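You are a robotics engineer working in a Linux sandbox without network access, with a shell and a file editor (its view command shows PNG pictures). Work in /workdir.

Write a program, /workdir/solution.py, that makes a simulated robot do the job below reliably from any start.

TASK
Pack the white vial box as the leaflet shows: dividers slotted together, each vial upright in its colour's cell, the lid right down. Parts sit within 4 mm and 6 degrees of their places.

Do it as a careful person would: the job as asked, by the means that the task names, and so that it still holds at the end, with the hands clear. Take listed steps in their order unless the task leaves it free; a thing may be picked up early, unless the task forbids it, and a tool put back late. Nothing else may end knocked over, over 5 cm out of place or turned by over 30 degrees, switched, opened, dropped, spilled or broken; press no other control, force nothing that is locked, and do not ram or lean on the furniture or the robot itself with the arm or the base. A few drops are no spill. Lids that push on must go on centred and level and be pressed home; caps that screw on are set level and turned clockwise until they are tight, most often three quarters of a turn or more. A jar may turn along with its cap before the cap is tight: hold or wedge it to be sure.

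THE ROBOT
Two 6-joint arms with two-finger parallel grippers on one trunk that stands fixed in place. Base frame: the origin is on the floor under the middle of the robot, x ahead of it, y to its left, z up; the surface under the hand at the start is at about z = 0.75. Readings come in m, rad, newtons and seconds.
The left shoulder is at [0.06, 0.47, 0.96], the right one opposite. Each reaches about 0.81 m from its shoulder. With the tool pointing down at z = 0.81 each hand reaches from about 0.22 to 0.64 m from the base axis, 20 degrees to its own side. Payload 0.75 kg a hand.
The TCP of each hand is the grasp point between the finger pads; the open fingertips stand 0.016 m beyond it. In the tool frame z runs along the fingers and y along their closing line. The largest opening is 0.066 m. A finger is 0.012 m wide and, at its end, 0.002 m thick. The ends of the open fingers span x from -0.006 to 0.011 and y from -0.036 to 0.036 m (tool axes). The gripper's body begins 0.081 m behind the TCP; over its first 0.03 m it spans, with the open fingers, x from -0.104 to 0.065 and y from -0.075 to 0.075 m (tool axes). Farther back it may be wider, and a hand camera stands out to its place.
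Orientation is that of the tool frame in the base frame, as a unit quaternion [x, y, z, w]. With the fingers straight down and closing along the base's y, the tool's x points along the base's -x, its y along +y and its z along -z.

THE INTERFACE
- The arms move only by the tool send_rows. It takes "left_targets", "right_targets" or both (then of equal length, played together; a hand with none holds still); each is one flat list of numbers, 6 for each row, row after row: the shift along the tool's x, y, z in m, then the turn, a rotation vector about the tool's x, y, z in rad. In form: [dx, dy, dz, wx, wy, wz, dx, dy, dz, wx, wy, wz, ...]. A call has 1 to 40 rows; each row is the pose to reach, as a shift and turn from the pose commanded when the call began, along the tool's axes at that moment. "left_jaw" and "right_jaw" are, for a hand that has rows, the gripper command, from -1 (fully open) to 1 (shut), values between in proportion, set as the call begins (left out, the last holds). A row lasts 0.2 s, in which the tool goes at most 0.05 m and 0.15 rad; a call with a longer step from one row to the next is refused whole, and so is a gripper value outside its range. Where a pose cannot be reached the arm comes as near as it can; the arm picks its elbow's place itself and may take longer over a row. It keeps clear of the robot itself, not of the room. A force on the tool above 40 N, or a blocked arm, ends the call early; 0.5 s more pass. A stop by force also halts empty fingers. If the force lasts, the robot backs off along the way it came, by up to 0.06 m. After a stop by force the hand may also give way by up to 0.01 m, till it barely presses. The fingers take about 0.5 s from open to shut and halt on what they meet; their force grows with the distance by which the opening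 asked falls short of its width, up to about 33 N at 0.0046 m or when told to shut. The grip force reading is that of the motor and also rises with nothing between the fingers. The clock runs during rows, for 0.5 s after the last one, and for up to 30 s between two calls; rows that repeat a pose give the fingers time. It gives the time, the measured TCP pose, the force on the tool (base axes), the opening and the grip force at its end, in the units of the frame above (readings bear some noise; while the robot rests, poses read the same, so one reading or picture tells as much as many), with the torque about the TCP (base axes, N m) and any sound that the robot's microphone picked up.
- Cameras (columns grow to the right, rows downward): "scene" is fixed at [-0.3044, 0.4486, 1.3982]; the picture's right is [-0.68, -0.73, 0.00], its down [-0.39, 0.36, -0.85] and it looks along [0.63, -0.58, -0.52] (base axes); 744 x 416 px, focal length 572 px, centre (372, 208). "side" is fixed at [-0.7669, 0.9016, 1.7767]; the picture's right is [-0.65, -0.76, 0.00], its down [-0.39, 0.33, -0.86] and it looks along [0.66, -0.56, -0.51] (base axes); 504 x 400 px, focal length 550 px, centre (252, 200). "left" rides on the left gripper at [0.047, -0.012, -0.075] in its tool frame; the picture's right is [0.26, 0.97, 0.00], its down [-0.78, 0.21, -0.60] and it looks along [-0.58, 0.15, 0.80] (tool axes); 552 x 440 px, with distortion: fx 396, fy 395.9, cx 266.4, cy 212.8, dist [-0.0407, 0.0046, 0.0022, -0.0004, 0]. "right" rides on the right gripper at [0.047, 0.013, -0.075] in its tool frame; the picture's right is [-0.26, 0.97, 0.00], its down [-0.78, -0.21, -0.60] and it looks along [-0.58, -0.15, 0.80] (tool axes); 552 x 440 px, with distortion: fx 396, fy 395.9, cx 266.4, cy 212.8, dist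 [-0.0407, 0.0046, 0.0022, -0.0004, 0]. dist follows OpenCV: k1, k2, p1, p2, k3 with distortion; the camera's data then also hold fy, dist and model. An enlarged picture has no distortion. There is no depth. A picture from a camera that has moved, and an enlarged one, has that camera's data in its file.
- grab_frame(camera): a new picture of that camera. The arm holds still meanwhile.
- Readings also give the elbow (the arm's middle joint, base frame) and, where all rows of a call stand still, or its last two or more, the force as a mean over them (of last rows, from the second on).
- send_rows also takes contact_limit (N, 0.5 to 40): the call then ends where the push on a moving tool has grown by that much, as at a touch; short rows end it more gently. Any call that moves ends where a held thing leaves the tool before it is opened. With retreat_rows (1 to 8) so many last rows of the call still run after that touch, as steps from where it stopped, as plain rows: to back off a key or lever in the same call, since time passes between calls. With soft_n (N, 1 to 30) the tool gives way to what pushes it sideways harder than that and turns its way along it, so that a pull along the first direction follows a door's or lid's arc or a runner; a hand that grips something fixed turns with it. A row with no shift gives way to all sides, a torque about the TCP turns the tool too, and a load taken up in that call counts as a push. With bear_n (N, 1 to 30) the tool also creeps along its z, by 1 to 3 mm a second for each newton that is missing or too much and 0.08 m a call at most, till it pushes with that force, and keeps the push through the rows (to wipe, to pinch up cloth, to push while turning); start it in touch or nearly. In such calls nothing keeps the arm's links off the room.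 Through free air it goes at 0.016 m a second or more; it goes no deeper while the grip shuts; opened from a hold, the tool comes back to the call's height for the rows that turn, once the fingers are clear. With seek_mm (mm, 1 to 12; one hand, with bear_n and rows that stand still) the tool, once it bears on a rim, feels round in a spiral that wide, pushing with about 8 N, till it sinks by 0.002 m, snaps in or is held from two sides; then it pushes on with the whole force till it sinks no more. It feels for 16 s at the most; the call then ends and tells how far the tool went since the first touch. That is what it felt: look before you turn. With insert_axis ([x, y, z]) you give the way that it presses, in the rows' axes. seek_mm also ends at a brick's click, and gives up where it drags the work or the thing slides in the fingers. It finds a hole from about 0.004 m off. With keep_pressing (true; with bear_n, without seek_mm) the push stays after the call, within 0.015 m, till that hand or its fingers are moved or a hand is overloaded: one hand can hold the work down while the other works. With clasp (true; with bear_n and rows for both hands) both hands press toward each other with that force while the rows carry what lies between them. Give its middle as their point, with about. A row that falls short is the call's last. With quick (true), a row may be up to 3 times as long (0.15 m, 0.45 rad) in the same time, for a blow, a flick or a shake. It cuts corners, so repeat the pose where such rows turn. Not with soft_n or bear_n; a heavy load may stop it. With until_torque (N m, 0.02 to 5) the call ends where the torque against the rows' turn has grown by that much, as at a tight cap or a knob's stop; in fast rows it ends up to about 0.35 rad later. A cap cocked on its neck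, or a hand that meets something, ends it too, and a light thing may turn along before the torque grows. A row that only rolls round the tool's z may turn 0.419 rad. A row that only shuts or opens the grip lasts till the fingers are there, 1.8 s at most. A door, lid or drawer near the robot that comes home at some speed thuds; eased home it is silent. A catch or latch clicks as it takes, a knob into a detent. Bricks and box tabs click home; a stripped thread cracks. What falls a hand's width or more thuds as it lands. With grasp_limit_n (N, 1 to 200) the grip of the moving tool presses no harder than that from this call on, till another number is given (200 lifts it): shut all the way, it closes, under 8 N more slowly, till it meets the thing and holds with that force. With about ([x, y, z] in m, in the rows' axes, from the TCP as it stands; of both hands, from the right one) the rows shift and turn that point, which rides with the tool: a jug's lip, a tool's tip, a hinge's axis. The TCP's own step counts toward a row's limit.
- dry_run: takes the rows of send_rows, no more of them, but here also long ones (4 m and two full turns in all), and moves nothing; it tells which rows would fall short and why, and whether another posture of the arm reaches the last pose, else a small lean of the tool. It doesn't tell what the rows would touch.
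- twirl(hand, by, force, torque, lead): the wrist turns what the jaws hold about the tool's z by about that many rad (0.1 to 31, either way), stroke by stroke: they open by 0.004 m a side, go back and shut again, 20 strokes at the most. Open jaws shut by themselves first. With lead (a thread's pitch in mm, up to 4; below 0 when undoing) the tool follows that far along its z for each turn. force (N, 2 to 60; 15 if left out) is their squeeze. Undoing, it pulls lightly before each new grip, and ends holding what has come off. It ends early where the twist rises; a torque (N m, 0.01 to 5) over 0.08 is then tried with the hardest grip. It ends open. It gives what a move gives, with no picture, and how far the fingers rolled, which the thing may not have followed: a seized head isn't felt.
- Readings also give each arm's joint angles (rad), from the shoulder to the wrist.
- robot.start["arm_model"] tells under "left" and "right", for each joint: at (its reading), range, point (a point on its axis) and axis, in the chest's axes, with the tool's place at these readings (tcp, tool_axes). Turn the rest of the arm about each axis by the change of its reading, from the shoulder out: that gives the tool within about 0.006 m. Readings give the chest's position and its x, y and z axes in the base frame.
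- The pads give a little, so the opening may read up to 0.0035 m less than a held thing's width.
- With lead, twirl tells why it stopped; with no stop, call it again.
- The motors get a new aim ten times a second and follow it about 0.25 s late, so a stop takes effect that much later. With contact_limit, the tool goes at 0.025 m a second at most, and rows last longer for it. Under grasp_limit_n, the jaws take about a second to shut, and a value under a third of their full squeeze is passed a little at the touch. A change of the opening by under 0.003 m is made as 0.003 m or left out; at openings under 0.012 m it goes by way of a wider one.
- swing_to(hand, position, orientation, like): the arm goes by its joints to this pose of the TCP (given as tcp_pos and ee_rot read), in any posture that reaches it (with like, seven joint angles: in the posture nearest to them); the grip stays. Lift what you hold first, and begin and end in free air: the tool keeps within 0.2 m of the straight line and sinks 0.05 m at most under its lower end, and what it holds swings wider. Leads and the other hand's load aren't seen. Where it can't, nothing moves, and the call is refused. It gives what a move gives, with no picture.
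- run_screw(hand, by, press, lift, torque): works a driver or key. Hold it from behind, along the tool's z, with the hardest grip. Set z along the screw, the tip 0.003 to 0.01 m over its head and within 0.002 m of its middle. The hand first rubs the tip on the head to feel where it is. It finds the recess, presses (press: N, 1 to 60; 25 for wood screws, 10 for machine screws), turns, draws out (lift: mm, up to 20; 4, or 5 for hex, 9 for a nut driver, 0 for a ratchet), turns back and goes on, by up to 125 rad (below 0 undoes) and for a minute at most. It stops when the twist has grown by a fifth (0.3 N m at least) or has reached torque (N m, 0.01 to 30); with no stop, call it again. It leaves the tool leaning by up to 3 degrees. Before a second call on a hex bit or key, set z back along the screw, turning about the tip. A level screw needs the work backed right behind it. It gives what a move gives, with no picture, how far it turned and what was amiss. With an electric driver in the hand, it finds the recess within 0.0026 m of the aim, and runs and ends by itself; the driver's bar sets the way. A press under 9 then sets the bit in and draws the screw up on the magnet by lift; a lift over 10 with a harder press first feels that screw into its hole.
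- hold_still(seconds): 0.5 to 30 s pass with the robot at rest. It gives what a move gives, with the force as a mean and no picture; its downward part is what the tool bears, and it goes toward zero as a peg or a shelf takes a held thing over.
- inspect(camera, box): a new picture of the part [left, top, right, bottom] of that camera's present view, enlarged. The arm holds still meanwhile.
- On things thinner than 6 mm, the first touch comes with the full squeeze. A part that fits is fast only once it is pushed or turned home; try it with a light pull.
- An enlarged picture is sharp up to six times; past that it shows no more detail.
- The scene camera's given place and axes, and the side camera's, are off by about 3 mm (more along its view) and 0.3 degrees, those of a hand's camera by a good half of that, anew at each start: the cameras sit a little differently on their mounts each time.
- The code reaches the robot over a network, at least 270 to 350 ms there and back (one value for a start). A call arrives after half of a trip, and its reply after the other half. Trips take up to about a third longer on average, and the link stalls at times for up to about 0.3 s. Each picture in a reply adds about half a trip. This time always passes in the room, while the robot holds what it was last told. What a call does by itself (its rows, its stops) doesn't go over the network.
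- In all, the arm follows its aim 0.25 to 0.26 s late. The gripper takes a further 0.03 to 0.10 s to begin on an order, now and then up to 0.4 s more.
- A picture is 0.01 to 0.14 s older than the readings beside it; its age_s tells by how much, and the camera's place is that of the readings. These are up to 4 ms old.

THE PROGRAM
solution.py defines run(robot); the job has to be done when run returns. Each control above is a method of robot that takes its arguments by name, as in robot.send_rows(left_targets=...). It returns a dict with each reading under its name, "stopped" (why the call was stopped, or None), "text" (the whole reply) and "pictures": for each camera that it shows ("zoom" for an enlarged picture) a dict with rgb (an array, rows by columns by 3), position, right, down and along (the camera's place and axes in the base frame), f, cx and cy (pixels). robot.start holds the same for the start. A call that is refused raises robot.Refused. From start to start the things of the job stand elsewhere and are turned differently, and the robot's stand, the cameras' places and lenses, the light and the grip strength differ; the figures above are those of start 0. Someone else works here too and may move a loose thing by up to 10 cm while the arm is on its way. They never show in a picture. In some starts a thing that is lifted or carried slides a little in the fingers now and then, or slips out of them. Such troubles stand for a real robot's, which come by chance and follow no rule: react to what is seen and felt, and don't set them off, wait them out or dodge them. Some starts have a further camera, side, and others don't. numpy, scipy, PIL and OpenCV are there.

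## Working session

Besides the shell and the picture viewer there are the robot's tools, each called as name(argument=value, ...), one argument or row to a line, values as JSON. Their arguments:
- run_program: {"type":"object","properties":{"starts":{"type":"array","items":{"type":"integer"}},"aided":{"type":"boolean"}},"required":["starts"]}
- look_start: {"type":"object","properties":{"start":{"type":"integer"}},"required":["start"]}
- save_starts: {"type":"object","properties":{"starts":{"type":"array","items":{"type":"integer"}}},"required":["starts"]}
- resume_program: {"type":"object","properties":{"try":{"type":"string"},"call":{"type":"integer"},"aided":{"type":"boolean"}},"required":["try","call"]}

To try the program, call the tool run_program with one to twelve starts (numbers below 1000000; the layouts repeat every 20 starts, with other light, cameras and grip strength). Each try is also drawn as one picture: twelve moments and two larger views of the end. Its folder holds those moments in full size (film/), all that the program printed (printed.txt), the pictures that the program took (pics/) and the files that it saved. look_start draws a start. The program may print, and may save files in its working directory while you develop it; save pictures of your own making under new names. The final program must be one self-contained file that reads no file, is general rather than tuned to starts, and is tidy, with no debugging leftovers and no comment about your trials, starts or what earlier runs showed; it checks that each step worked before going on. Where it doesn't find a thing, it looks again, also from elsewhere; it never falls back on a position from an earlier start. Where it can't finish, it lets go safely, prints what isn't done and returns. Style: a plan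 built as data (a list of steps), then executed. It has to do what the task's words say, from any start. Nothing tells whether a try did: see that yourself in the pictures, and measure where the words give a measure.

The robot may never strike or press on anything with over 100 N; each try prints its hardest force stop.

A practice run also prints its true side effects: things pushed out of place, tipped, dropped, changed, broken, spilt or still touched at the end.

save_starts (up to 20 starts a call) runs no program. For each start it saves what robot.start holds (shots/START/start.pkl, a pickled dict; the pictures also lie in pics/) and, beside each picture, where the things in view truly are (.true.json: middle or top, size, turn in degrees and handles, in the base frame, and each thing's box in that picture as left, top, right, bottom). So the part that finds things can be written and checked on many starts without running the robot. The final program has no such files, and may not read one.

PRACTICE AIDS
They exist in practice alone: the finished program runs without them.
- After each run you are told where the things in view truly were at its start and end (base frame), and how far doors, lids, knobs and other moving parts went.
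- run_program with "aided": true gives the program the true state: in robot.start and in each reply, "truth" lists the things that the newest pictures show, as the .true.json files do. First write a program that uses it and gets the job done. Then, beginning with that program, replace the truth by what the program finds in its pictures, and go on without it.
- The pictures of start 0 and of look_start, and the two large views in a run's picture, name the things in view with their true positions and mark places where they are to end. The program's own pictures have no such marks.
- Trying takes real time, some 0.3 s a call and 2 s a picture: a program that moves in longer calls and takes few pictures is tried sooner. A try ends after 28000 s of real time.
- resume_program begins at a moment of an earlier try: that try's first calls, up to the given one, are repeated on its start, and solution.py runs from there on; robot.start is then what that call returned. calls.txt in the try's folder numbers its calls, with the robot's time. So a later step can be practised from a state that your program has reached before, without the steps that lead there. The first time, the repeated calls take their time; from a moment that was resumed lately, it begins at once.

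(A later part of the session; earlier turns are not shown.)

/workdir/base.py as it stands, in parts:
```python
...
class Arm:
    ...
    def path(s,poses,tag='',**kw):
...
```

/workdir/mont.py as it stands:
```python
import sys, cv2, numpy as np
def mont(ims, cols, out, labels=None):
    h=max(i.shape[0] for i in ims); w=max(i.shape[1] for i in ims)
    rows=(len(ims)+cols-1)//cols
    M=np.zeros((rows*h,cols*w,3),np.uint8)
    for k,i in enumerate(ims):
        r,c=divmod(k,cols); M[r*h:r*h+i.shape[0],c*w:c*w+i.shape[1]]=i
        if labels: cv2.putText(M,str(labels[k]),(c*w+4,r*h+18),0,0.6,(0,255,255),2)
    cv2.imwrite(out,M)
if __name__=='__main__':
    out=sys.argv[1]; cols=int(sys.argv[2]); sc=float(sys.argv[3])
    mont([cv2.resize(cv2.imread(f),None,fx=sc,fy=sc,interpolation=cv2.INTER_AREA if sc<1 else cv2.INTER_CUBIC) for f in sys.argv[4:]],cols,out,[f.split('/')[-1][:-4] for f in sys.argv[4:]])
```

View /workdir/v/a.png

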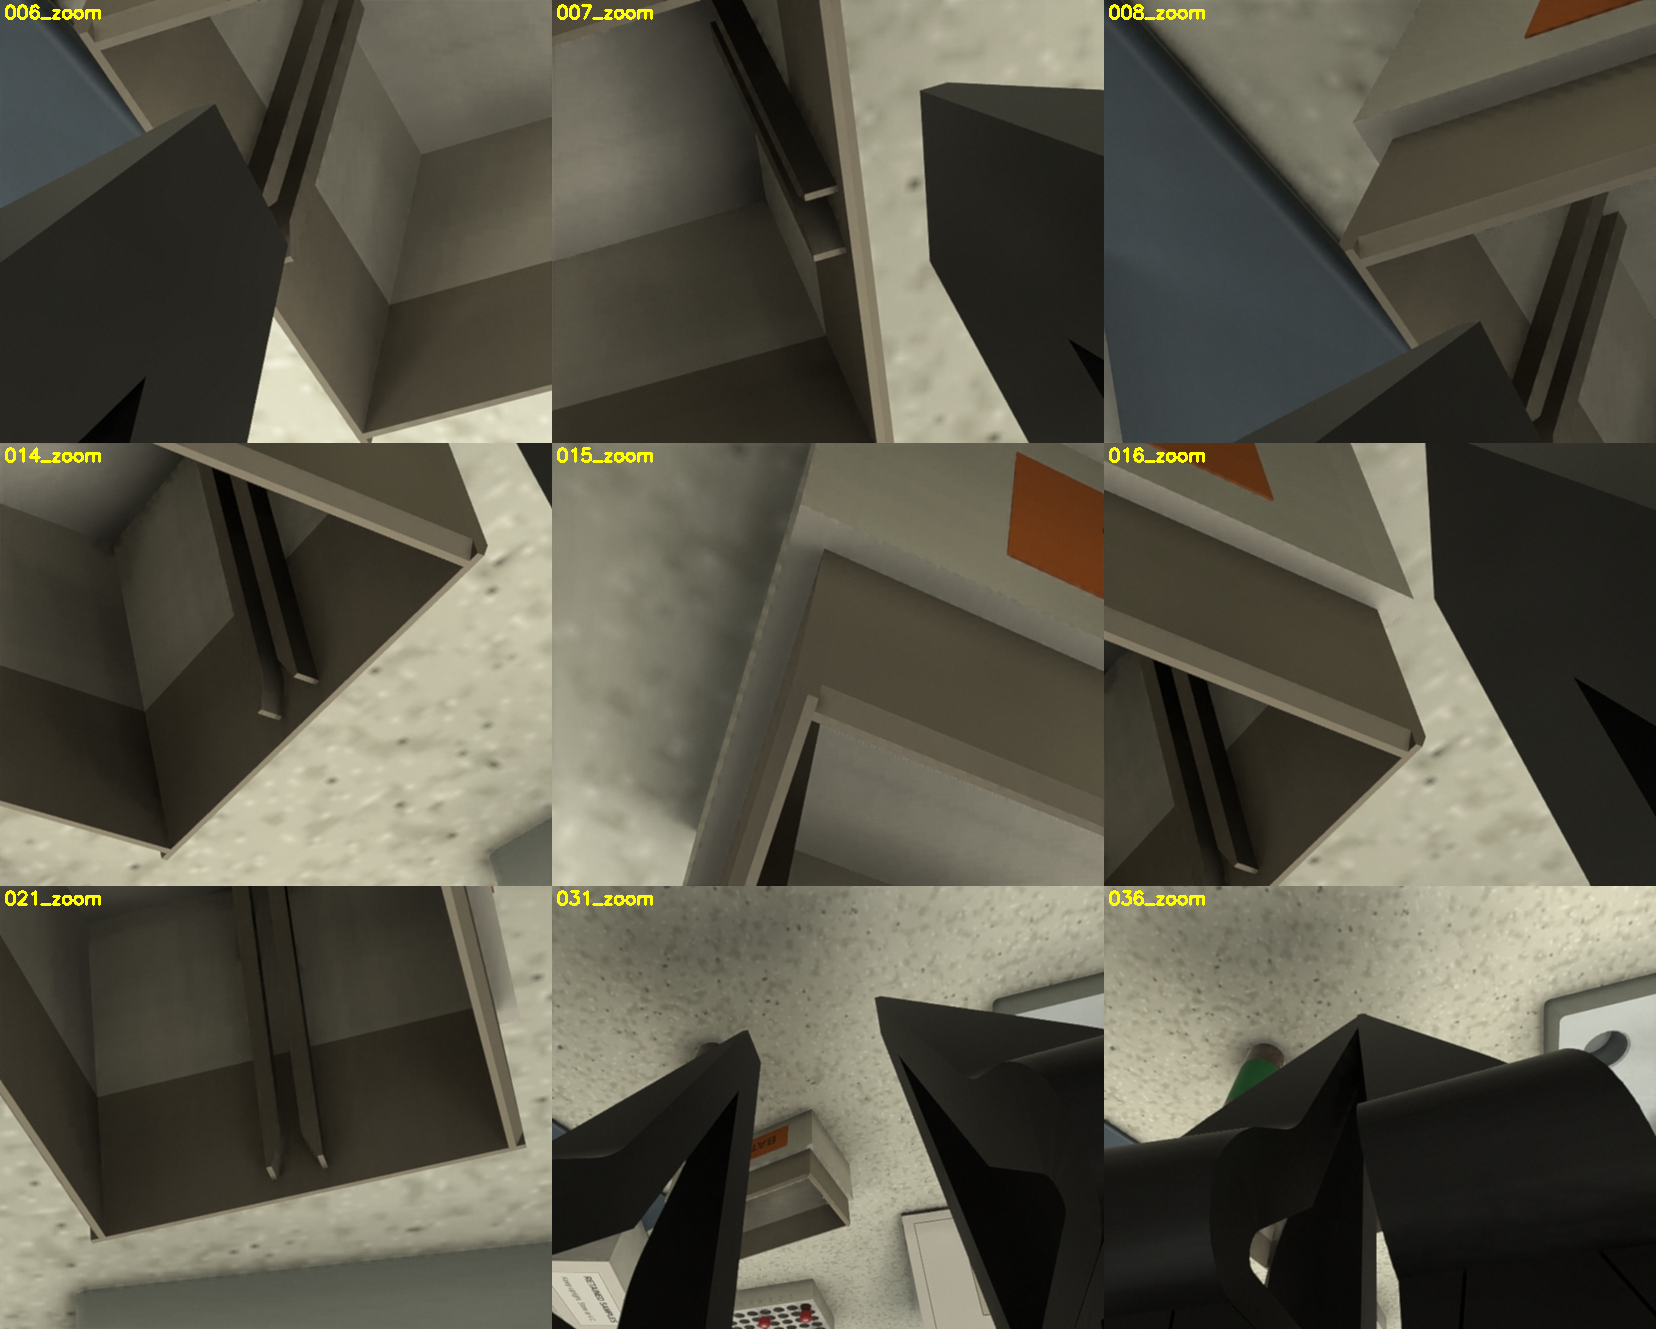

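```bash
cd /workdir; mkdir -p src; cat > src/10_geometry.py <<'E'
import itertools

import cv2
import numpy as np
from scipy.ndimage import gaussian_filter1d
from scipy.spatial import ConvexHull
from scipy.spatial.transform import Rotation

MM = 0.001
DEG = np.pi / 180
UP = np.array([0.0, 0.0, 1.0])


# ---------------------------------------------------------------- poses (4 x 4 matrices)

def pose(position=(0, 0, 0), axes=np.eye(3)):
    matrix = np.eye(4)
    matrix[:3, :3], matrix[:3, 3] = axes, position
    return matrix


def shift(x=0.0, y=0.0, z=0.0):
    return pose((x, y, z))


def turn(x=0.0, y=0.0, z=0.0):
    return pose(axes=Rotation.from_rotvec((x, y, z)).as_matrix())


def inv(matrix):
    return pose(-matrix[:3, :3].T @ matrix[:3, 3], matrix[:3, :3].T)


def from_step(step):
    return shift(*step[:3]) @ turn(*step[3:])


def to_step(matrix):
    return np.r_[matrix[:3, 3], Rotation.from_matrix(matrix[:3, :3]).as_rotvec()]


def apply(matrix, points):
    return np.asarray(points) @ matrix[:3, :3].T + matrix[:3, 3]


def unit(vectors):
    vectors = np.asarray(vectors, float)
    return vectors / np.maximum(np.linalg.norm(vectors, axis=-1, keepdims=True), 1e-12)


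def square_up(axes):
    left, _, right = np.linalg.svd(axes)
    return left @ right


def heading(matrix):
    return np.arctan2(matrix[1, 0], matrix[0, 0])


def lean(matrix):
    return np.arccos(np.clip(matrix[2, 2], -1, 1))


def wrap(angle, period=2 * np.pi):
    return (angle + period / 2) % period - period / 2


def spread(xy=0.0, z=0.0, tilt=0.0, yaw=0.0):
    """Doubt about a pose along and about its own axes, given in mm and degrees."""
    return np.array([xy * MM, xy * MM, z * MM, tilt * DEG, tilt * DEG, yaw * DEG])
E
cat > src/30_vision.py <<'E'


# ---------------------------------------------------------------- fitting shapes to pictures

class Placed:
    """Something with a pose, and with the doubt about that pose that a fit may take up."""

    def __init__(self, place, doubt=None):
        self.place = place.copy()
        self.doubt = np.zeros(6) if doubt is None else np.array(doubt, float)


class Body(Placed):
    """A shape at a pose. With a parent, the pose is given in the parent's frame."""

    def __init__(self, shape, place, doubt=None, parent=None, seen=True):
        super().__init__(place, doubt)
        self.shape, self.parent, self.seen = shape, parent, seen
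        self.support, self.samples, self.error = 0.0, 0, np.full(6, np.inf)

    def world(self):
        return self.place if self.parent is None else self.parent.world() @ self.place


class View:
    """A picture without distortion, taken by a camera that is mounted on a body."""

    def __init__(self, picture, carrier, mount):
        self.rgb = np.asarray(picture["rgb"])
        self.f, self.centre = picture["f"], np.array([picture["cx"], picture["cy"]]) - 0.5
        self.size = np.array(self.rgb.shape[1::-1])
        self.carrier, self.mount = carrier, mount
        level = np.median(self.rgb) * 0.15 + 8
        self.tone = np.log(cv2.GaussianBlur(self.rgb.astype(np.float32), (0, 0), 0.6) + np.float32(level))

    def world(self):
        return self.carrier.world() @ self.mount

    def pixels(self, points):
        local = apply(inv(self.world()), points)
        return self.f * local[..., :2] / np.maximum(local[..., 2:], 1e-3) + self.centre

    def inside(self, pixels, margin=0):
        return ((pixels >= margin) & (pixels <= self.size - 1 - margin)).all(-1)

    def on_plane(self, pixels, height):
        camera = self.world()
        rays = np.concatenate([(np.asarray(pixels) - self.centre) / self.f,
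                               np.ones(np.shape(pixels)[:-1] + (1,))], -1) @ camera[:3, :3].T
        return camera[:3, 3] + rays * (height - camera[2, 3]) / np.minimum(rays[..., 2:], -1e-3)

    def sample(self, image, pixels):
        grid = pixels.reshape(len(pixels), -1, 2).astype(np.float32)
        values = cv2.remap(image, grid[..., 0], grid[..., 1], cv2.INTER_LINEAR, borderMode=cv2.BORDER_REPLICATE)
        return values.reshape(pixels.shape[:-1] + image.shape[2:])


def hidden(points, eye, body, margin):
    """Which of the points the body's solids, grown by the margin, hide from the eye."""
    back = inv(body.world())
    eye, rays = apply(back, eye), (points - eye) @ back[:3, :3].T
    result = np.zeros(len(points), bool)
    for planes in body.shape.solids:
        gap, rate = margin - planes[:, 3] - planes[:, :3] @ eye, rays @ planes[:, :3].T
        cut = gap / np.where(np.abs(rate) < 1e-12, 1e-12, rate)
        enter = np.where(rate < 0, cut, 0).max(1)
        leave = np.where(rate >= 0, cut, 1).min(1)
        result |= enter < np.minimum(leave, 1)
    return result


def chain(body):
    return [] if body is None else [body] + chain(body.parent)


class Probes:
    """Short scans across the edges that one body should show in one view."""

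    REACH = 48

    def __init__(self, view, body, bodies, free, doubt, margin):
        camera, place = view.world(), body.world()
        eye = camera[:3, 3]
        points, along, bright, kind = body.shape.outline(apply(inv(place), eye))
        points, along, bright = apply(place, points), along @ place[:3, :3].T, bright @ place[:3, :3].T
        keep = view.inside(view.pixels(points), 4) & (apply(inv(camera), points)[:, 2] > 0.02)
        for other in bodies:
            if keep.any() and other.shape is not None:
                keep[keep] = ~hidden(points[keep], eye, other, -0.1 * MM if other is body else margin)
        pixels = view.pixels(points)
        stretch = view.pixels(points + along) - pixels
        keep &= np.linalg.norm(stretch, axis=1) > 0.5
        points, bright, pixels, stretch, self.kind = (a[keep] for a in (points, bright, pixels, stretch, kind))
        self.view, self.body, self.points, self.pixels, self.count = view, body, points, pixels, len(points)
        if not self.count:
            return
        self.normal = unit(stretch) @ np.array([[0, 1], [-1, 0]])
        self.weight = np.clip(np.linalg.norm(stretch, axis=1) / 4, 0.2, 1)
        local = apply(inv(camera), points)
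        rate = np.c_[self.normal, -(self.normal * local[:, :2]).sum(1) / local[:, 2]] * view.f / local[:, 2:]
        rate = rate @ camera[:3, :3].T
        self.scale = np.linalg.norm(rate, axis=1)
        self.jacobian = np.zeros((self.count, 6 * len(free)))
        for k, item in enumerate(free):
            sign = (item in chain(body)) - (item in chain(view.carrier))
            if sign:
                frame = item.world()
                self.jacobian[:, 6 * k:6 * k + 6] = sign * np.c_[
                    rate @ frame[:3, :3], np.cross(points - frame[:3, 3], rate) @ frame[:3, :3]]
        self.range = np.linalg.norm(self.jacobian * doubt, axis=1)
        self.scan(stretch, np.sign((rate * bright).sum(1)))

    def scan(self, stretch, polarity):
        """Marks the steps in tone along each scan, with their strength and exact place."""
        offsets = np.arange(-self.REACH - 2, self.REACH + 3)
        taps = np.linspace(-1, 1, 7)
        grid = (self.pixels[:, None, None] + offsets[None, :, None, None] * self.normal[:, None, None]
                + taps[None, None, :, None] * stretch[:, None, None])
        tone = self.view.sample(self.view.tone, grid)
        slopes = (tone[:, 2:] - tone[:, :-2]) / 2
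        slope = slopes.mean(2)
        size = np.sqrt((slope ** 2).mean(2))
        steady = np.clip(size - 0.5 * slopes.mean(3).std(2), 0, None)
        before, middle, after = size[:, :-2], size[:, 1:-1], size[:, 2:]
        peak = (middle > before) & (middle >= after) & self.view.inside(grid[:, 2:-2, 3], 1)
        agrees = polarity[:, None] * slope[:, 1:-1].mean(2) >= 0
        strength = steady[:, 1:-1] ** 2
        self.strength = peak * np.where(agrees, 1, 0.15) * strength / (strength + 0.018 ** 2)
        self.offset = offsets[2:-2] + np.clip((before - after) / (2 * (before - 2 * middle + after) - 1e-9), -0.5, 0.5)


def search(probes, doubt, start, tries):
    """The step that lays the scans best on edges, found by climbing from many first guesses."""
    jacobian, strength, offset, weight, reach = (np.concatenate([getattr(p, name) for p in probes])
                                                 for name in ("jacobian", "strength", "offset", "weight", "range"))
    jacobian = jacobian * doubt
    live = doubt > 0
    jacobian, start = jacobian[:, live], start[live] / doubt[live]
    count, width = strength.shape
    rows = np.arange(count)
    steps = np.random.default_rng(0).normal(size=(tries, live.sum())) * np.linspace(0, 1.3, tries)[:, None]
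    widest = float(np.clip(np.median(reach) * 0.5, 1.5, 8)) if tries > 1 else 1.5
    outer = (jacobian[:, :, None] * jacobian[:, None, :]).reshape(count, -1)
    for blur in np.geomspace(widest, 0.9, 5):
        mass = gaussian_filter1d(strength, blur, axis=1, mode="constant") * blur * 2.5066
        target = gaussian_filter1d(strength * offset, blur, axis=1, mode="constant") * blur * 2.5066 / (mass + 1e-9)
        for _ in range(4):
            at = np.clip(np.rint(steps @ jacobian.T).astype(int) + width // 2, 0, width - 1)
            pull = weight * np.minimum(mass[rows, at], 1) / (blur ** 2 * 4)
            normal = (pull @ outer).reshape(len(steps), len(start), -1) + np.eye(len(start))
            steps = np.linalg.solve(normal, ((pull * target[rows, at]) @ jacobian - start)[..., None])[..., 0]
    at = np.clip(np.rint(steps @ jacobian.T).astype(int) + width // 2, 0, width - 1)
    hits = np.minimum(mass[rows, at], 1)
    best = np.argmax(hits @ weight - 0.5 * ((steps + start) ** 2).sum(1))
    step, error = np.zeros(len(doubt)), np.zeros(len(doubt))
    step[live] = steps[best] * doubt[live]
    error[live] = np.sqrt(np.diag(np.linalg.inv(normal[best]))) * doubt[live]
    first = 0
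    for probe in probes:
        probe.hits = hits[best, first:first + probe.count]
        probe.miss = (target[rows, at[best]] - jacobian @ steps[best])[first:first + probe.count]
        first += probe.count
    return step, error


def fit(views, bodies, tries=48):
    """Moves the doubtful bodies and camera carriers so that the shapes' edges meet the pictures'."""
    involved = [item for body in list(bodies) + [view.carrier for view in views] for item in chain(body)]
    free = [item for item in dict.fromkeys(involved) if item.doubt.any()]
    first = [item.place.copy() for item in free]
    doubt = np.concatenate([item.doubt for item in free])
    probes = []
    for attempt, margin in ((tries, 1.5 * MM), (max(tries // 3, 1), 1.0 * MM), (1, 0.7 * MM)):
        probes = [Probes(view, body, bodies, free, doubt, margin) for view in views for body in bodies
                  if body.seen and body.shape is not None]
        probes = [probe for probe in probes if probe.count]
        if not probes:
            break
        gone = np.concatenate([to_step(inv(start) @ item.place) for start, item in zip(first, free)])
        step, error = search(probes, doubt, gone, attempt)
        for k, item in enumerate(free):
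            item.place = item.place @ from_step(step[6 * k:6 * k + 6])
            item.error = error[6 * k:6 * k + 6]
    for body in bodies:
        own = [probe for probe in probes if probe.body is body]
        body.samples = sum(probe.weight.sum() for probe in own)
        body.support = sum(probe.hits @ probe.weight for probe in own) / max(body.samples, 1e-9)
    return probes
E
cat > src/20_shapes.py <<'E'


# ---------------------------------------------------------------- shapes of the things

class Shape:
    """Straight edges to look for, and convex solids that hide what lies behind them. Built in mm."""

    def __init__(self):
        self.edges, self.solids = [], []

    def line(self, start, end, bright=(0, 0, 0), kind="", facing=None):
        """An edge; bright points to its lighter side, and it counts only as seen from facing."""
        start, end = np.array(start, float) * MM, np.array(end, float) * MM
        count = max(1, round(np.linalg.norm(end - start) / (4 * MM)))
        for k in range(count):
            self.edges.append((start + (end - start) * (k + 0.5) / count, (end - start) * 0.42 / count,
                               np.array(bright, float), np.zeros(3) if facing is None else unit(facing), kind))

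    def frame(self, half_x, half_y, z, outward=0, upward=0, kind="", facing=None):
        """A level rectangle of edges; facing is (outward, upward) for each of its sides."""
        for nx, ny in ((1, 0), (-1, 0), (0, 1), (0, -1)):
            middle, along = np.array([nx * half_x, ny * half_y, z]), np.array([ny * half_x, nx * half_y, 0])
            self.line(middle - along, middle + along, (nx * outward, ny * outward, upward), kind + "xy"[ny != 0],
                      None if facing is None else (nx * facing[0], ny * facing[0], facing[1]))

    def solid(self, corners):
        planes = ConvexHull(np.array(corners, float) * MM).equations
        self.solids.append(np.unique(planes.round(7), axis=0))

    def block(self, xs, ys, zs):
        self.solid(list(itertools.product(xs, ys, zs)))

    def outline(self, eye):
        """Points on the edges, half the stretch that each stands for, its lighter side and its kind."""
        if not hasattr(self, "table"):
            self.table = [np.array(column) for column in zip(*self.edges)]
        points, along, bright, facing, kind = self.table
        keep = ((unit(eye - points) * facing).sum(1) > 0.08) | ~facing.any(1)
        return points[keep], along[keep], bright[keep], kind[keep]
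E
cat > dev.py <<'E'
import glob,json,cv2,numpy as np,sys,os
np.set_printoptions(precision=2,suppress=True,linewidth=200)
def load_src(upto='99'):
    g={}
    for f in sorted(glob.glob('/workdir/src/*.py')):
        if os.path.basename(f)[:2]<=upto: exec(compile(open(f).read(),f,'exec'),g)
    return g
G=load_src(); globals().update({k:v for k,v in G.items() if not k.startswith('__')})
from mont import mont
def pic(path):
    c=json.load(open(path[:-4]+'.json')); c['rgb']=cv2.imread(path)[...,::-1].copy(); return c
def campose(c): return pose(c['position'],square_up(np.array([c['right'],c['down'],c['along']]).T))
def draw(view,probes,sc=1):
    im=cv2.resize(np.clip(view.rgb[...,::-1]*1.0*150/np.percentile(view.rgb,80),0,255).astype(np.uint8),None,fx=sc,fy=sc,interpolation=cv2.INTER_CUBIC)
    for p in probes:
        if p.view is not view: continue
        for u,h in zip(p.pixels,p.hits):
            u=((u+.5)*sc-.5)*16
            cv2.circle(im,(int(u[0]),int(u[1])),20,(0,255,0) if h>.4 else (0,0,255),-1,cv2.LINE_AA,4)
    return im
E
cat > geo_box.py <<'E'
from dev import *
def mk(p):
    s=Shape()
    s.frame(p['ix'],p['iy'],p['H'],1,0,'in')
    s.frame(p['ix']+p['fl'],p['iy']+p['fl'],p['H'],0,0,'flat',facing=(-1,p['bw']/p['bh']*-1))
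    s.frame(p['ix']+p['fl']+p['bw'],p['iy']+p['fl']+p['bw'],p['H']-p['bh'],0,0,'bev')
    s.frame(p['ix']+p['fl']+p['bw'],p['iy']+p['fl']+p['bw'],p['S'],1,0,'foot')
    s.frame(p['ox'],p['oy'],p['S'],0,0,'sh')
    s.frame(p['ix'],p['iy'],p['S2'],0,-1,'band')
    s.frame(p['ix'],p['iy'],p['F'],0,0,'floor')
    s.frame(p['ox'],p['oy'],0,0,0,'base')
    nx,ny=p['ix']+p['fl']+p['bw'],p['iy']+p['fl']+p['bw']
    for a in(1,-1):
        for b in(1,-1):
            s.line((a*nx,b*ny,p['S']),(a*nx,b*ny,p['H']-p['bh']),kind='vn')
            s.line((a*p['ox'],b*p['oy'],0),(a*p['ox'],b*p['oy'],p['S']),kind='vb')
        s.solid([(a*x,y,z) for y in(-ny,ny) for x,z in((p['ix'],0),(p['ix'],p['H']),(p['ix']+p['fl'],p['H']),(nx,p['H']-p['bh']),(nx,0))])
        s.solid([(y,a*x,z) for y in(-nx,nx) for x,z in((p['iy'],0),(p['iy'],p['H']),(p['iy']+p['fl'],p['H']),(ny,p['H']-p['bh']),(ny,0))])
        s.block((a*p['ix'],a*p['ox']),(-p['oy'],p['oy']),(0,p['S'])); s.block((-p['ox'],p['ox']),(a*p['iy'],a*p['oy']),(0,p['S']))
    lx,z0,z1=p['lx'],p['l0'],p['l1']; y=-p['oy']-.1
    s.line((-lx,y,z0),(lx,y,z0),(0,0,-1),'l0',(0,-1,0)); s.line((-lx,y,z1),(lx,y,z1),(0,0,1),'l1',(0,-1,0))
    for a in(1,-1): s.line((a*lx,y,z0),(a*lx,y,z1),(a,0,0),'lx',(0,-1,0))
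    return s
p=dict(ix=53,iy=26,H=56,fl=.8,bw=1.2,bh=3,S=31,S2=31,ox=58,oy=31,F=2,lx=40,l0=7,l1=24)
def group(files,place,doubt):
    c=[pic(f) for f in files]; car=Body(None,campose(c[0]))
    return [View(x,car,np.eye(4)) for x in c],place,doubt
B1=shift(.4175,-.132,.749)@turn(z=-77.3*DEG)
d='runs/007_start1/pics/%03d_zoom.png'; e='runs/005_start1/pics/%03d_zoom.png'
groups=[group([d%k for k in ks],B1,spread(3,3,1,1)) for ks in((5,),(13,),(20,))]+[group([e%k],B1,spread(3,3,1,1)) for k in(5,8,12,16)]
groups+=[group(['runs/006_start16/pics/005_zoom.png'],shift(.369,-.025,.75)@turn(z=-75*DEG),spread(4,3,.3,.5)),group(['runs/002_start10/pics/005_zoom.png'],shift(.368,0,.75)@turn(z=-108*DEG),spread(4,3,.3,.5))]
if __name__=='__main__':
  ims=[]
  import time
  for views,pl,db in groups:
    t=time.time(); b=Body(mk(p),pl,db); pr=fit(views,[b]); print(round(b.support,2),to_step(inv(pl)@b.place)/spread(1,1,1,1),b.error/spread(1,1,1,1),time.time()-t)
    ims.append(draw(views[0],pr)[:443,:600])
  mont(ims,3,'v/a.png')
E
python3 geo_box.py
```

```text
0.43 [ 2.31  2.05 -1.    0.39 -1.7  -0.71] [0.14 0.12 0.23 0.12 0.21 0.11] 0.2221529483795166
0.44 [ 1.67 -0.38  0.06 -0.96 -0.24 -0.18] [0.09 0.12 0.15 0.12 0.12 0.09] 0.21929121017456055
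0.56 [ 0.44  0.18  4.7  -0.56 -1.78 -0.11] [0.23 0.11 0.19 0.15 0.12 0.07] 0.15806317329406738
0.49 [ 2.81  1.17 -2.14 -0.26 -0.52 -0.14] [0.16 0.13 0.26 0.13 0.22 0.1 ] 0.20739507675170898
0.61 [-1.03 -0.23  4.64 -1.06  0.18  0.21] [0.11 0.1  0.25 0.13 0.17 0.08] 0.18132734298706055
0.55 [ 2.11 -1.69  4.05 -1.55  0.99 -0.32] [0.13 0.11 0.24 0.14 0.19 0.09] 0.17647886276245117
0.49 [-0.31 -0.19  3.12 -1.27 -0.17  0.08] [0.2  0.12 0.25 0.15 0.24 0.09] 0.17862391471862793
0.41 [ 4.27  2.36 -3.88  0.08  0.35  0.21] [0.29 0.66 0.86 0.17 0.15 0.13] 0.19391679763793945
0.47 [ 7.2  -3.8   1.8  -0.1  -0.01  0.31] [1.77 1.09 1.51 0.22 0.21 0.22] 0.1964097023010254
```

View /workdir/v/a.png

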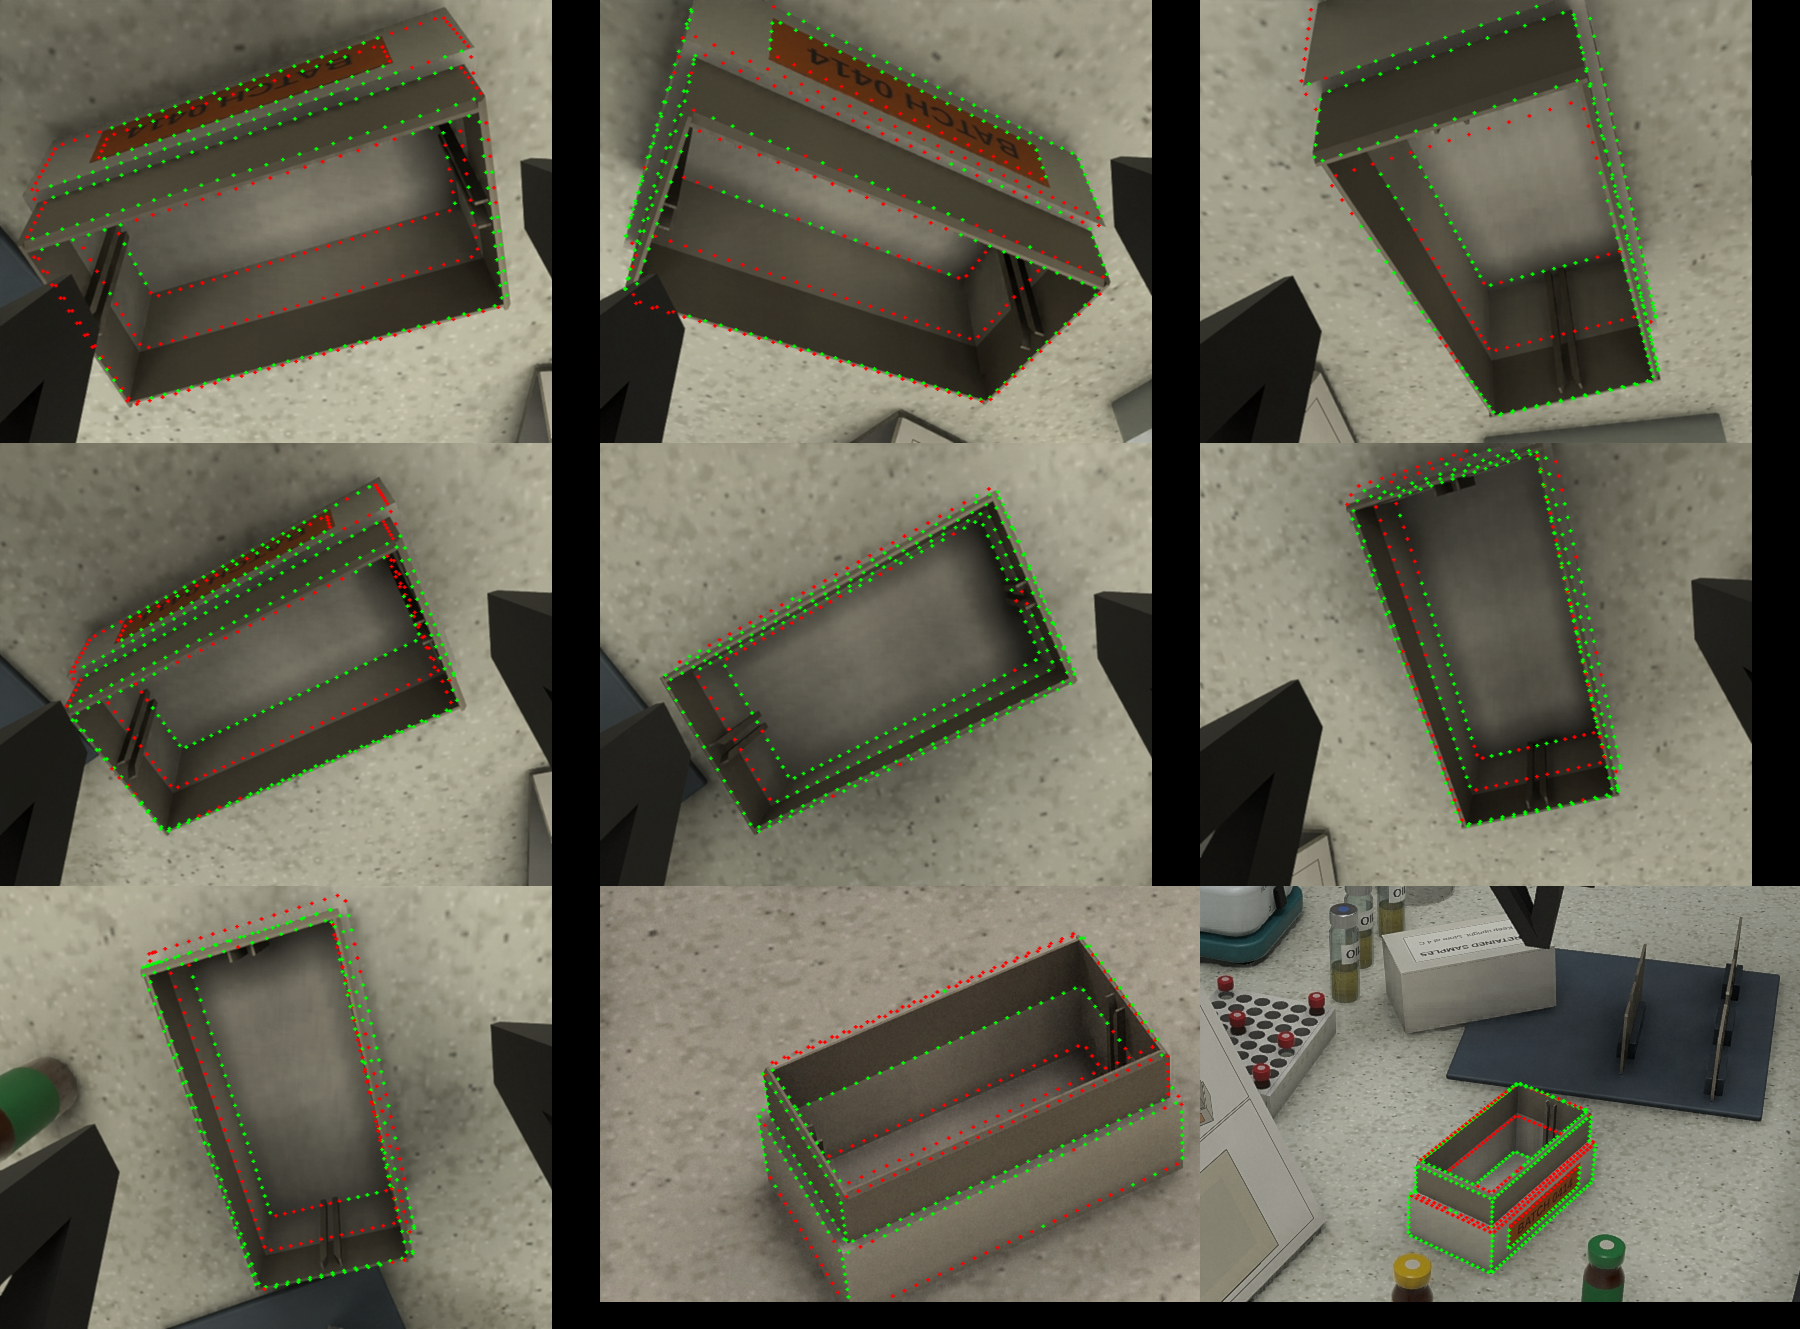

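```bash
cd /workdir; cat > geofit.py <<'E'
from dev import *
def geofit(mk,p,sig,groups,rounds=6,tries=24,extra=lambda g:[]):
    """groups: (views, body). Joint refinement of shape parameters and poses."""
    names=list(sig); p=dict(p)
    for it in range(rounds):
        sh=mk(p); alts=[mk({**p,n:p[n]+1e-3}) for n in names]
        allp=[]; ng=len(groups); dbt=np.r_[np.concatenate([b.doubt for _,b in groups]),[sig[n] for n in names]]*(0.6**it if it<5 else .1)
        for k,(views,b) in enumerate(groups):
            b.shape=sh
            for v in views:
                pr=Probes(v,b,[b]+extra(views),[b],b.doubt*0.6**it,1e-3)
                if not pr.count: continue
                W=b.world(); eye=apply(inv(W),v.world()[:3,3])
                P0=sh.outline(eye)[0]
                from scipy.spatial import cKDTree
                idx=cKDTree(apply(W,P0)).query(pr.points)[1]
                Jm=np.zeros((pr.count,6*ng+len(names))); Jm[:,6*k:6*k+6]=pr.jacobian
                for j,a in enumerate(alts):
                    Pa=a.outline(eye)[0]
                    if len(Pa)!=len(P0): continue
                    Jm[:,6*ng+j]=((v.pixels(apply(W,Pa[idx]))-pr.pixels)*pr.normal).sum(1)/1e-3
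                pr.jacobian=Jm; pr.range=np.linalg.norm(Jm*dbt,axis=1); allp.append(pr)
        step,err=search(allp,dbt,np.zeros(len(dbt)),tries if it<rounds-1 else 1)
        for k,(views,b) in enumerate(groups): b.place=b.place@from_step(step[6*k:6*k+6])
        for j,n in enumerate(names): p[n]+=step[6*ng+j]
    print({n:round(float(p[n]),2) for n in p},'support',round(np.mean(np.concatenate([x.hits for x in allp])),3))
    kinds=np.concatenate([x.kind for x in allp]); hits=np.concatenate([x.hits for x in allp])
    print({str(k):round(float(hits[kinds==k].mean()),2) for k in np.unique(kinds)})
    return p,allp
E
cat > t.py <<'E'
from geo_box import *
from geofit import geofit
gs=[]
p.update(S=32.5,S2=33,bh=2.5,l1=24,fl=.8,bw=1.2)
for views,pl,db in groups:
    b=Body(mk(p),pl,db); fit(views,[b]); b.doubt=spread(1,1.5,.5,.3); gs.append((views,b))
sig=dict(ix=.6,iy=.6,fl=.2,bw=.3,bh=.8,S=1.5,S2=1.5,oy=.3,F=1,lx=1,l0=1.5,l1=1.5,H=.3)
for k in range(3):
    p,pr=geofit(mk,p,sig,gs)
    for views,b in gs: b.shape=mk(p); fit(views,[b])
for k,ks in enumerate([(6,7,8,9),(14,15,16),(21,22)]):
    v=gs[k][0]; v+= [View(pic(d%j),v[0].carrier,np.eye(4)) for j in ks]
p,pr=geofit(mk,p,{k:v*.5 for k,v in sig.items()},gs)
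for (views,b),g in zip(gs,groups): print(to_step(inv(g[1])@b.place)/spread(1,1,1,1))
mont([draw(v,pr)[:443,:600] for v in [gs[0][0][0],gs[1][0][0],gs[7][0][0],gs[1][0][1],gs[1][0][2],gs[2][0][1]]],3,'v/a.png')
import pickle; pickle.dump([(b.place) for _,b in gs],open('boxposes.pkl','wb'))
E
time python3 t.py
```

```text
{'ix': 53.0, 'iy': 25.98, 'H': 56.09, 'fl': 0.15, 'bw': 1.97, 'bh': 2.31, 'S': 33.96, 'S2': 34.31, 'ox': 58.0, 'oy': 30.88, 'F': 3.34, 'lx': 40.1, 'l0': 6.71, 'l1': 26.86} support 0.788
{'bandx': 0.66, 'bandy': 0.83, 'basex': 0.68, 'basey': 0.66, 'bevx': 0.73, 'bevy': 0.83, 'flatx': 0.91, 'flaty': 0.87, 'floorx': 0.56, 'floory': 0.75, 'footx': 0.92, 'footy': 0.95, 'inx': 0.85, 'iny': 0.82, 'l0': 0.99, 'l1': 0.99, 'lx': 0.98, 'shx': 0.48, 'shy': 0.67, 'vb': 0.83, 'vn': 0.93}
{'ix': 53.0, 'iy': 25.98, 'H': 56.1, 'fl': 0.11, 'bw': 2.01, 'bh': 2.31, 'S': 33.97, 'S2': 34.33, 'ox': 58.0, 'oy': 30.86, 'F': 3.39, 'lx': 40.1, 'l0': 6.73, 'l1': 26.86} support 0.788
{'bandx': 0.67, 'bandy': 0.83, 'basex': 0.67, 'basey': 0.66, 'bevx': 0.74, 'bevy': 0.83, 'flatx': 0.93, 'flaty': 0.89, 'floorx': 0.55, 'floory': 0.75, 'footx': 0.92, 'footy': 0.95, 'inx': 0.85, 'iny': 0.82, 'l0': 0.99, 'l1': 0.99, 'lx': 0.98, 'shx': 0.48, 'shy': 0.67, 'vb': 0.82, 'vn': 0.93}
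{'ix': 53.0, 'iy': 25.98, 'H': 56.11, 'fl': 0.1, 'bw': 2.03, 'bh': 2.31, 'S': 33.98, 'S2': 34.34, 'ox': 58.0, 'oy': 30.86, 'F': 3.4, 'lx': 40.1, 'l0': 6.73, 'l1': 26.86} support 0.787
{'bandx': 0.66, 'bandy': 0.83, 'basex': 0.67, 'basey': 0.66, 'bevx': 0.74, 'bevy': 0.82, 'flatx': 0.93, 'flaty': 0.89, 'floorx': 0.55, 'floory': 0.75, 'footx': 0.92, 'footy': 0.95, 'inx': 0.85, 'iny': 0.82, 'l0': 0.99, 'l1': 0.99, 'lx': 0.98, 'shx': 0.48, 'shy': 0.67, 'vb': 0.82, 'vn': 0.93}
{'ix': 53.0, 'iy': 25.97, 'H': 56.13, 'fl': 0.07, 'bw': 2.05, 'bh': 2.2, 'S': 34.04, 'S2': 34.22, 'ox': 58.0, 'oy': 30.89, 'F': 3.25, 'lx': 40.11, 'l0': 6.8, 'l1': 27.03} support 0.758
{'bandx': 0.68, 'bandy': 0.81, 'basex': 0.73, 'basey': 0.67, 'bevx': 0.76, 'bevy': 0.76, 'flatx': 0.95, 'floorx': 0.56, 'floory': 0.73, 'footx': 0.87, 'footy': 0.92, 'inx': 0.85, 'iny': 0.78, 'l0': 0.97, 'l1': 0.86, 'lx': 0.93, 'shx': 0.43, 'shy': 0.63, 'vb': 0.75, 'vn': 0.84}
[ 1.57 -1.07  1.27 -1.15 -0.49 -0.31]
[ 1.59 -0.48 -0.13 -0.97 -0.25 -0.26]
[-1.19  0.07  2.93 -0.69  0.38 -0.07]
[ 0.9  -1.11  1.06 -1.18 -0.39 -0.08]
[-1.01 -0.35  3.81 -1.19  0.27  0.23]
[ 1.12 -1.73  2.26 -1.59 -0.05 -0.26]
[-0.28 -0.11  2.65 -1.17 -0.04  0.08]
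[ 4.77  3.85 -5.24  0.41 -0.08  0.42]
[ 8.71 -3.08 -0.09 -0.31 -0.01  0.32]
real	0m28.758s
user	0m43.609s
sys	0m2.466s
```

View /workdir/v/a.png

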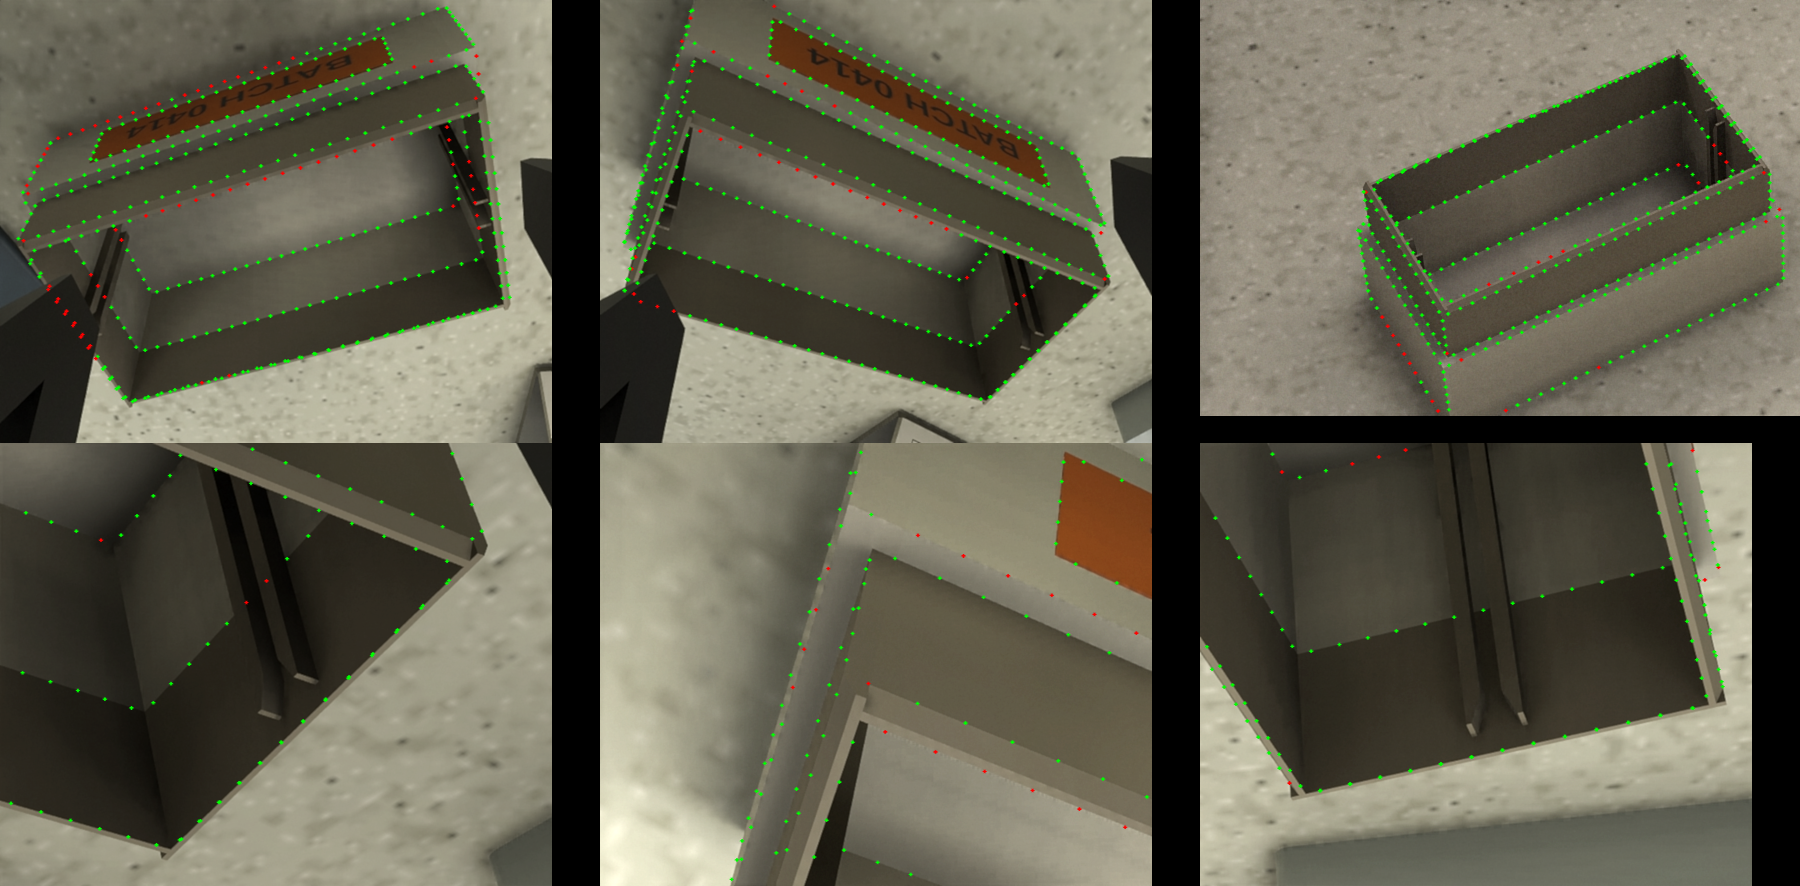

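```bash
cd /workdir; sed -i "s/,'flat',facing=.*$/,'flat')/" geo_box.py; cat > t.py <<'E'
from geo_box import *
from geofit import geofit
import pickle
pl=pickle.load(open('boxposes.pkl','rb'))
p.update(S=34,S2=34,bh=2.3,l0=7,l1=27,fl=.8,bw=1.3,F=3)
gs=[(g[0],Body(mk(p),x,spread(.3,.5,.2,.2))) for g,x in zip(groups,pl)]
for k,ks in enumerate([(6,7,8,9),(14,15,16),(21,22)]):
    v=gs[k][0]; v+= [View(pic(d%j),v[0].carrier,np.eye(4)) for j in ks]
sig=dict(ix=.2,iy=.2,fl=.1,bw=.15,bh=.4,S=.3,S2=.3,oy=.2,F=.3,lx=.2,l0=.3,l1=.3,H=.2)
for k in range(2): p,pr=geofit(mk,p,sig,gs)
pickle.dump([(b.place) for _,b in gs],open('boxposes.pkl','wb'))
def tri(obs):
    A=[];b=[]
    for v,W,u in obs:
        C=inv(W)@v.world(); r=unit(C[:3,:3]@np.r_[(np.array(u)-v.centre)/v.f,1]); M=np.eye(3)-np.outer(r,r); A.append(M); b.append(M@C[:3,3])
    x=np.linalg.lstsq(np.vstack(A),np.hstack(b),rcond=None)[0]; return x*1000,np.abs(np.vstack(A)@x-np.hstack(b)).max()*1000
def onx(v,W,u,x):
    C=inv(W)@v.world(); r=C[:3,:3]@np.r_[(np.array(u)-v.centre)/v.f,1]; return (C[:3,3]+r*(x/1000-C[0,3])/r[0])*1000
v7=gs[0][0][2]; v14=gs[1][0][1]; v21=gs[2][0][1]; W=[g[1].place for g in gs]
print('rib tops',tri([(v7,W[0],(254,196)),(v14,W[1],(294,232)),(v21,W[2],(320,270))]),tri([(v7,W[0],(284,188)),(v14,W[1],(318,239)),(v21,W[2],(324,280))]))
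print(tri([(v7,W[0],(263,257)),(v14,W[1],(259,269)),(v21,W[2],(269,282))]))
for u in [(249,100),(258,100),(274,100),(292,100),(302,100)]: print(onx(v21,W[2],u,-50))
mont([draw(v,pr,2)[:886,:800] for v in [v21]]+[draw(v7,pr,2)[:886,200:1000]],2,'v/a.png')
E
time python3 t.py
```

```text
{'ix': 53.0, 'iy': 25.97, 'H': 56.0, 'fl': 0.94, 'bw': 1.19, 'bh': 2.06, 'S': 34.0, 'S2': 34.1, 'ox': 58.0, 'oy': 30.91, 'F': 3.12, 'lx': 40.12, 'l0': 6.82, 'l1': 27.0} support 0.726
{'bandx': 0.69, 'bandy': 0.79, 'basex': 0.72, 'basey': 0.65, 'bevx': 0.75, 'bevy': 0.84, 'flatx': 0.63, 'flaty': 0.54, 'floorx': 0.56, 'floory': 0.73, 'footx': 0.9, 'footy': 0.91, 'inx': 0.85, 'iny': 0.79, 'l0': 0.98, 'l1': 0.85, 'lx': 0.92, 'shx': 0.41, 'shy': 0.63, 'vb': 0.71, 'vn': 0.82}
{'ix': 53.0, 'iy': 25.98, 'H': 56.02, 'fl': 0.95, 'bw': 1.18, 'bh': 2.08, 'S': 34.0, 'S2': 34.11, 'ox': 58.0, 'oy': 30.91, 'F': 3.13, 'lx': 40.12, 'l0': 6.78, 'l1': 27.0} support 0.729
{'bandx': 0.69, 'bandy': 0.81, 'basex': 0.71, 'basey': 0.66, 'bevx': 0.74, 'bevy': 0.84, 'flatx': 0.63, 'flaty': 0.55, 'floorx': 0.57, 'floory': 0.73, 'footx': 0.9, 'footy': 0.93, 'inx': 0.86, 'iny': 0.79, 'l0': 0.97, 'l1': 0.87, 'lx': 0.93, 'shx': 0.41, 'shy': 0.63, 'vb': 0.71, 'vn': 0.82}
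rib tops (array([-50.14,  -3.36,  53.03]), np.float64(0.15437037667054287)) (array([-53.07,  -3.35,  52.91]), np.float64(0.15150083326363056))
(array([-50.16,   3.2 ,  53.15]), np.float64(0.14151042087813884))
[-50.     2.84  24.17]
[-50.     1.63  24.54]
[-50.    -0.52  25.2 ]
[-50.    -2.91  25.93]
[-50.    -4.24  26.33]
real	0m21.030s
user	0m28.798s
sys	0m1.984s
```

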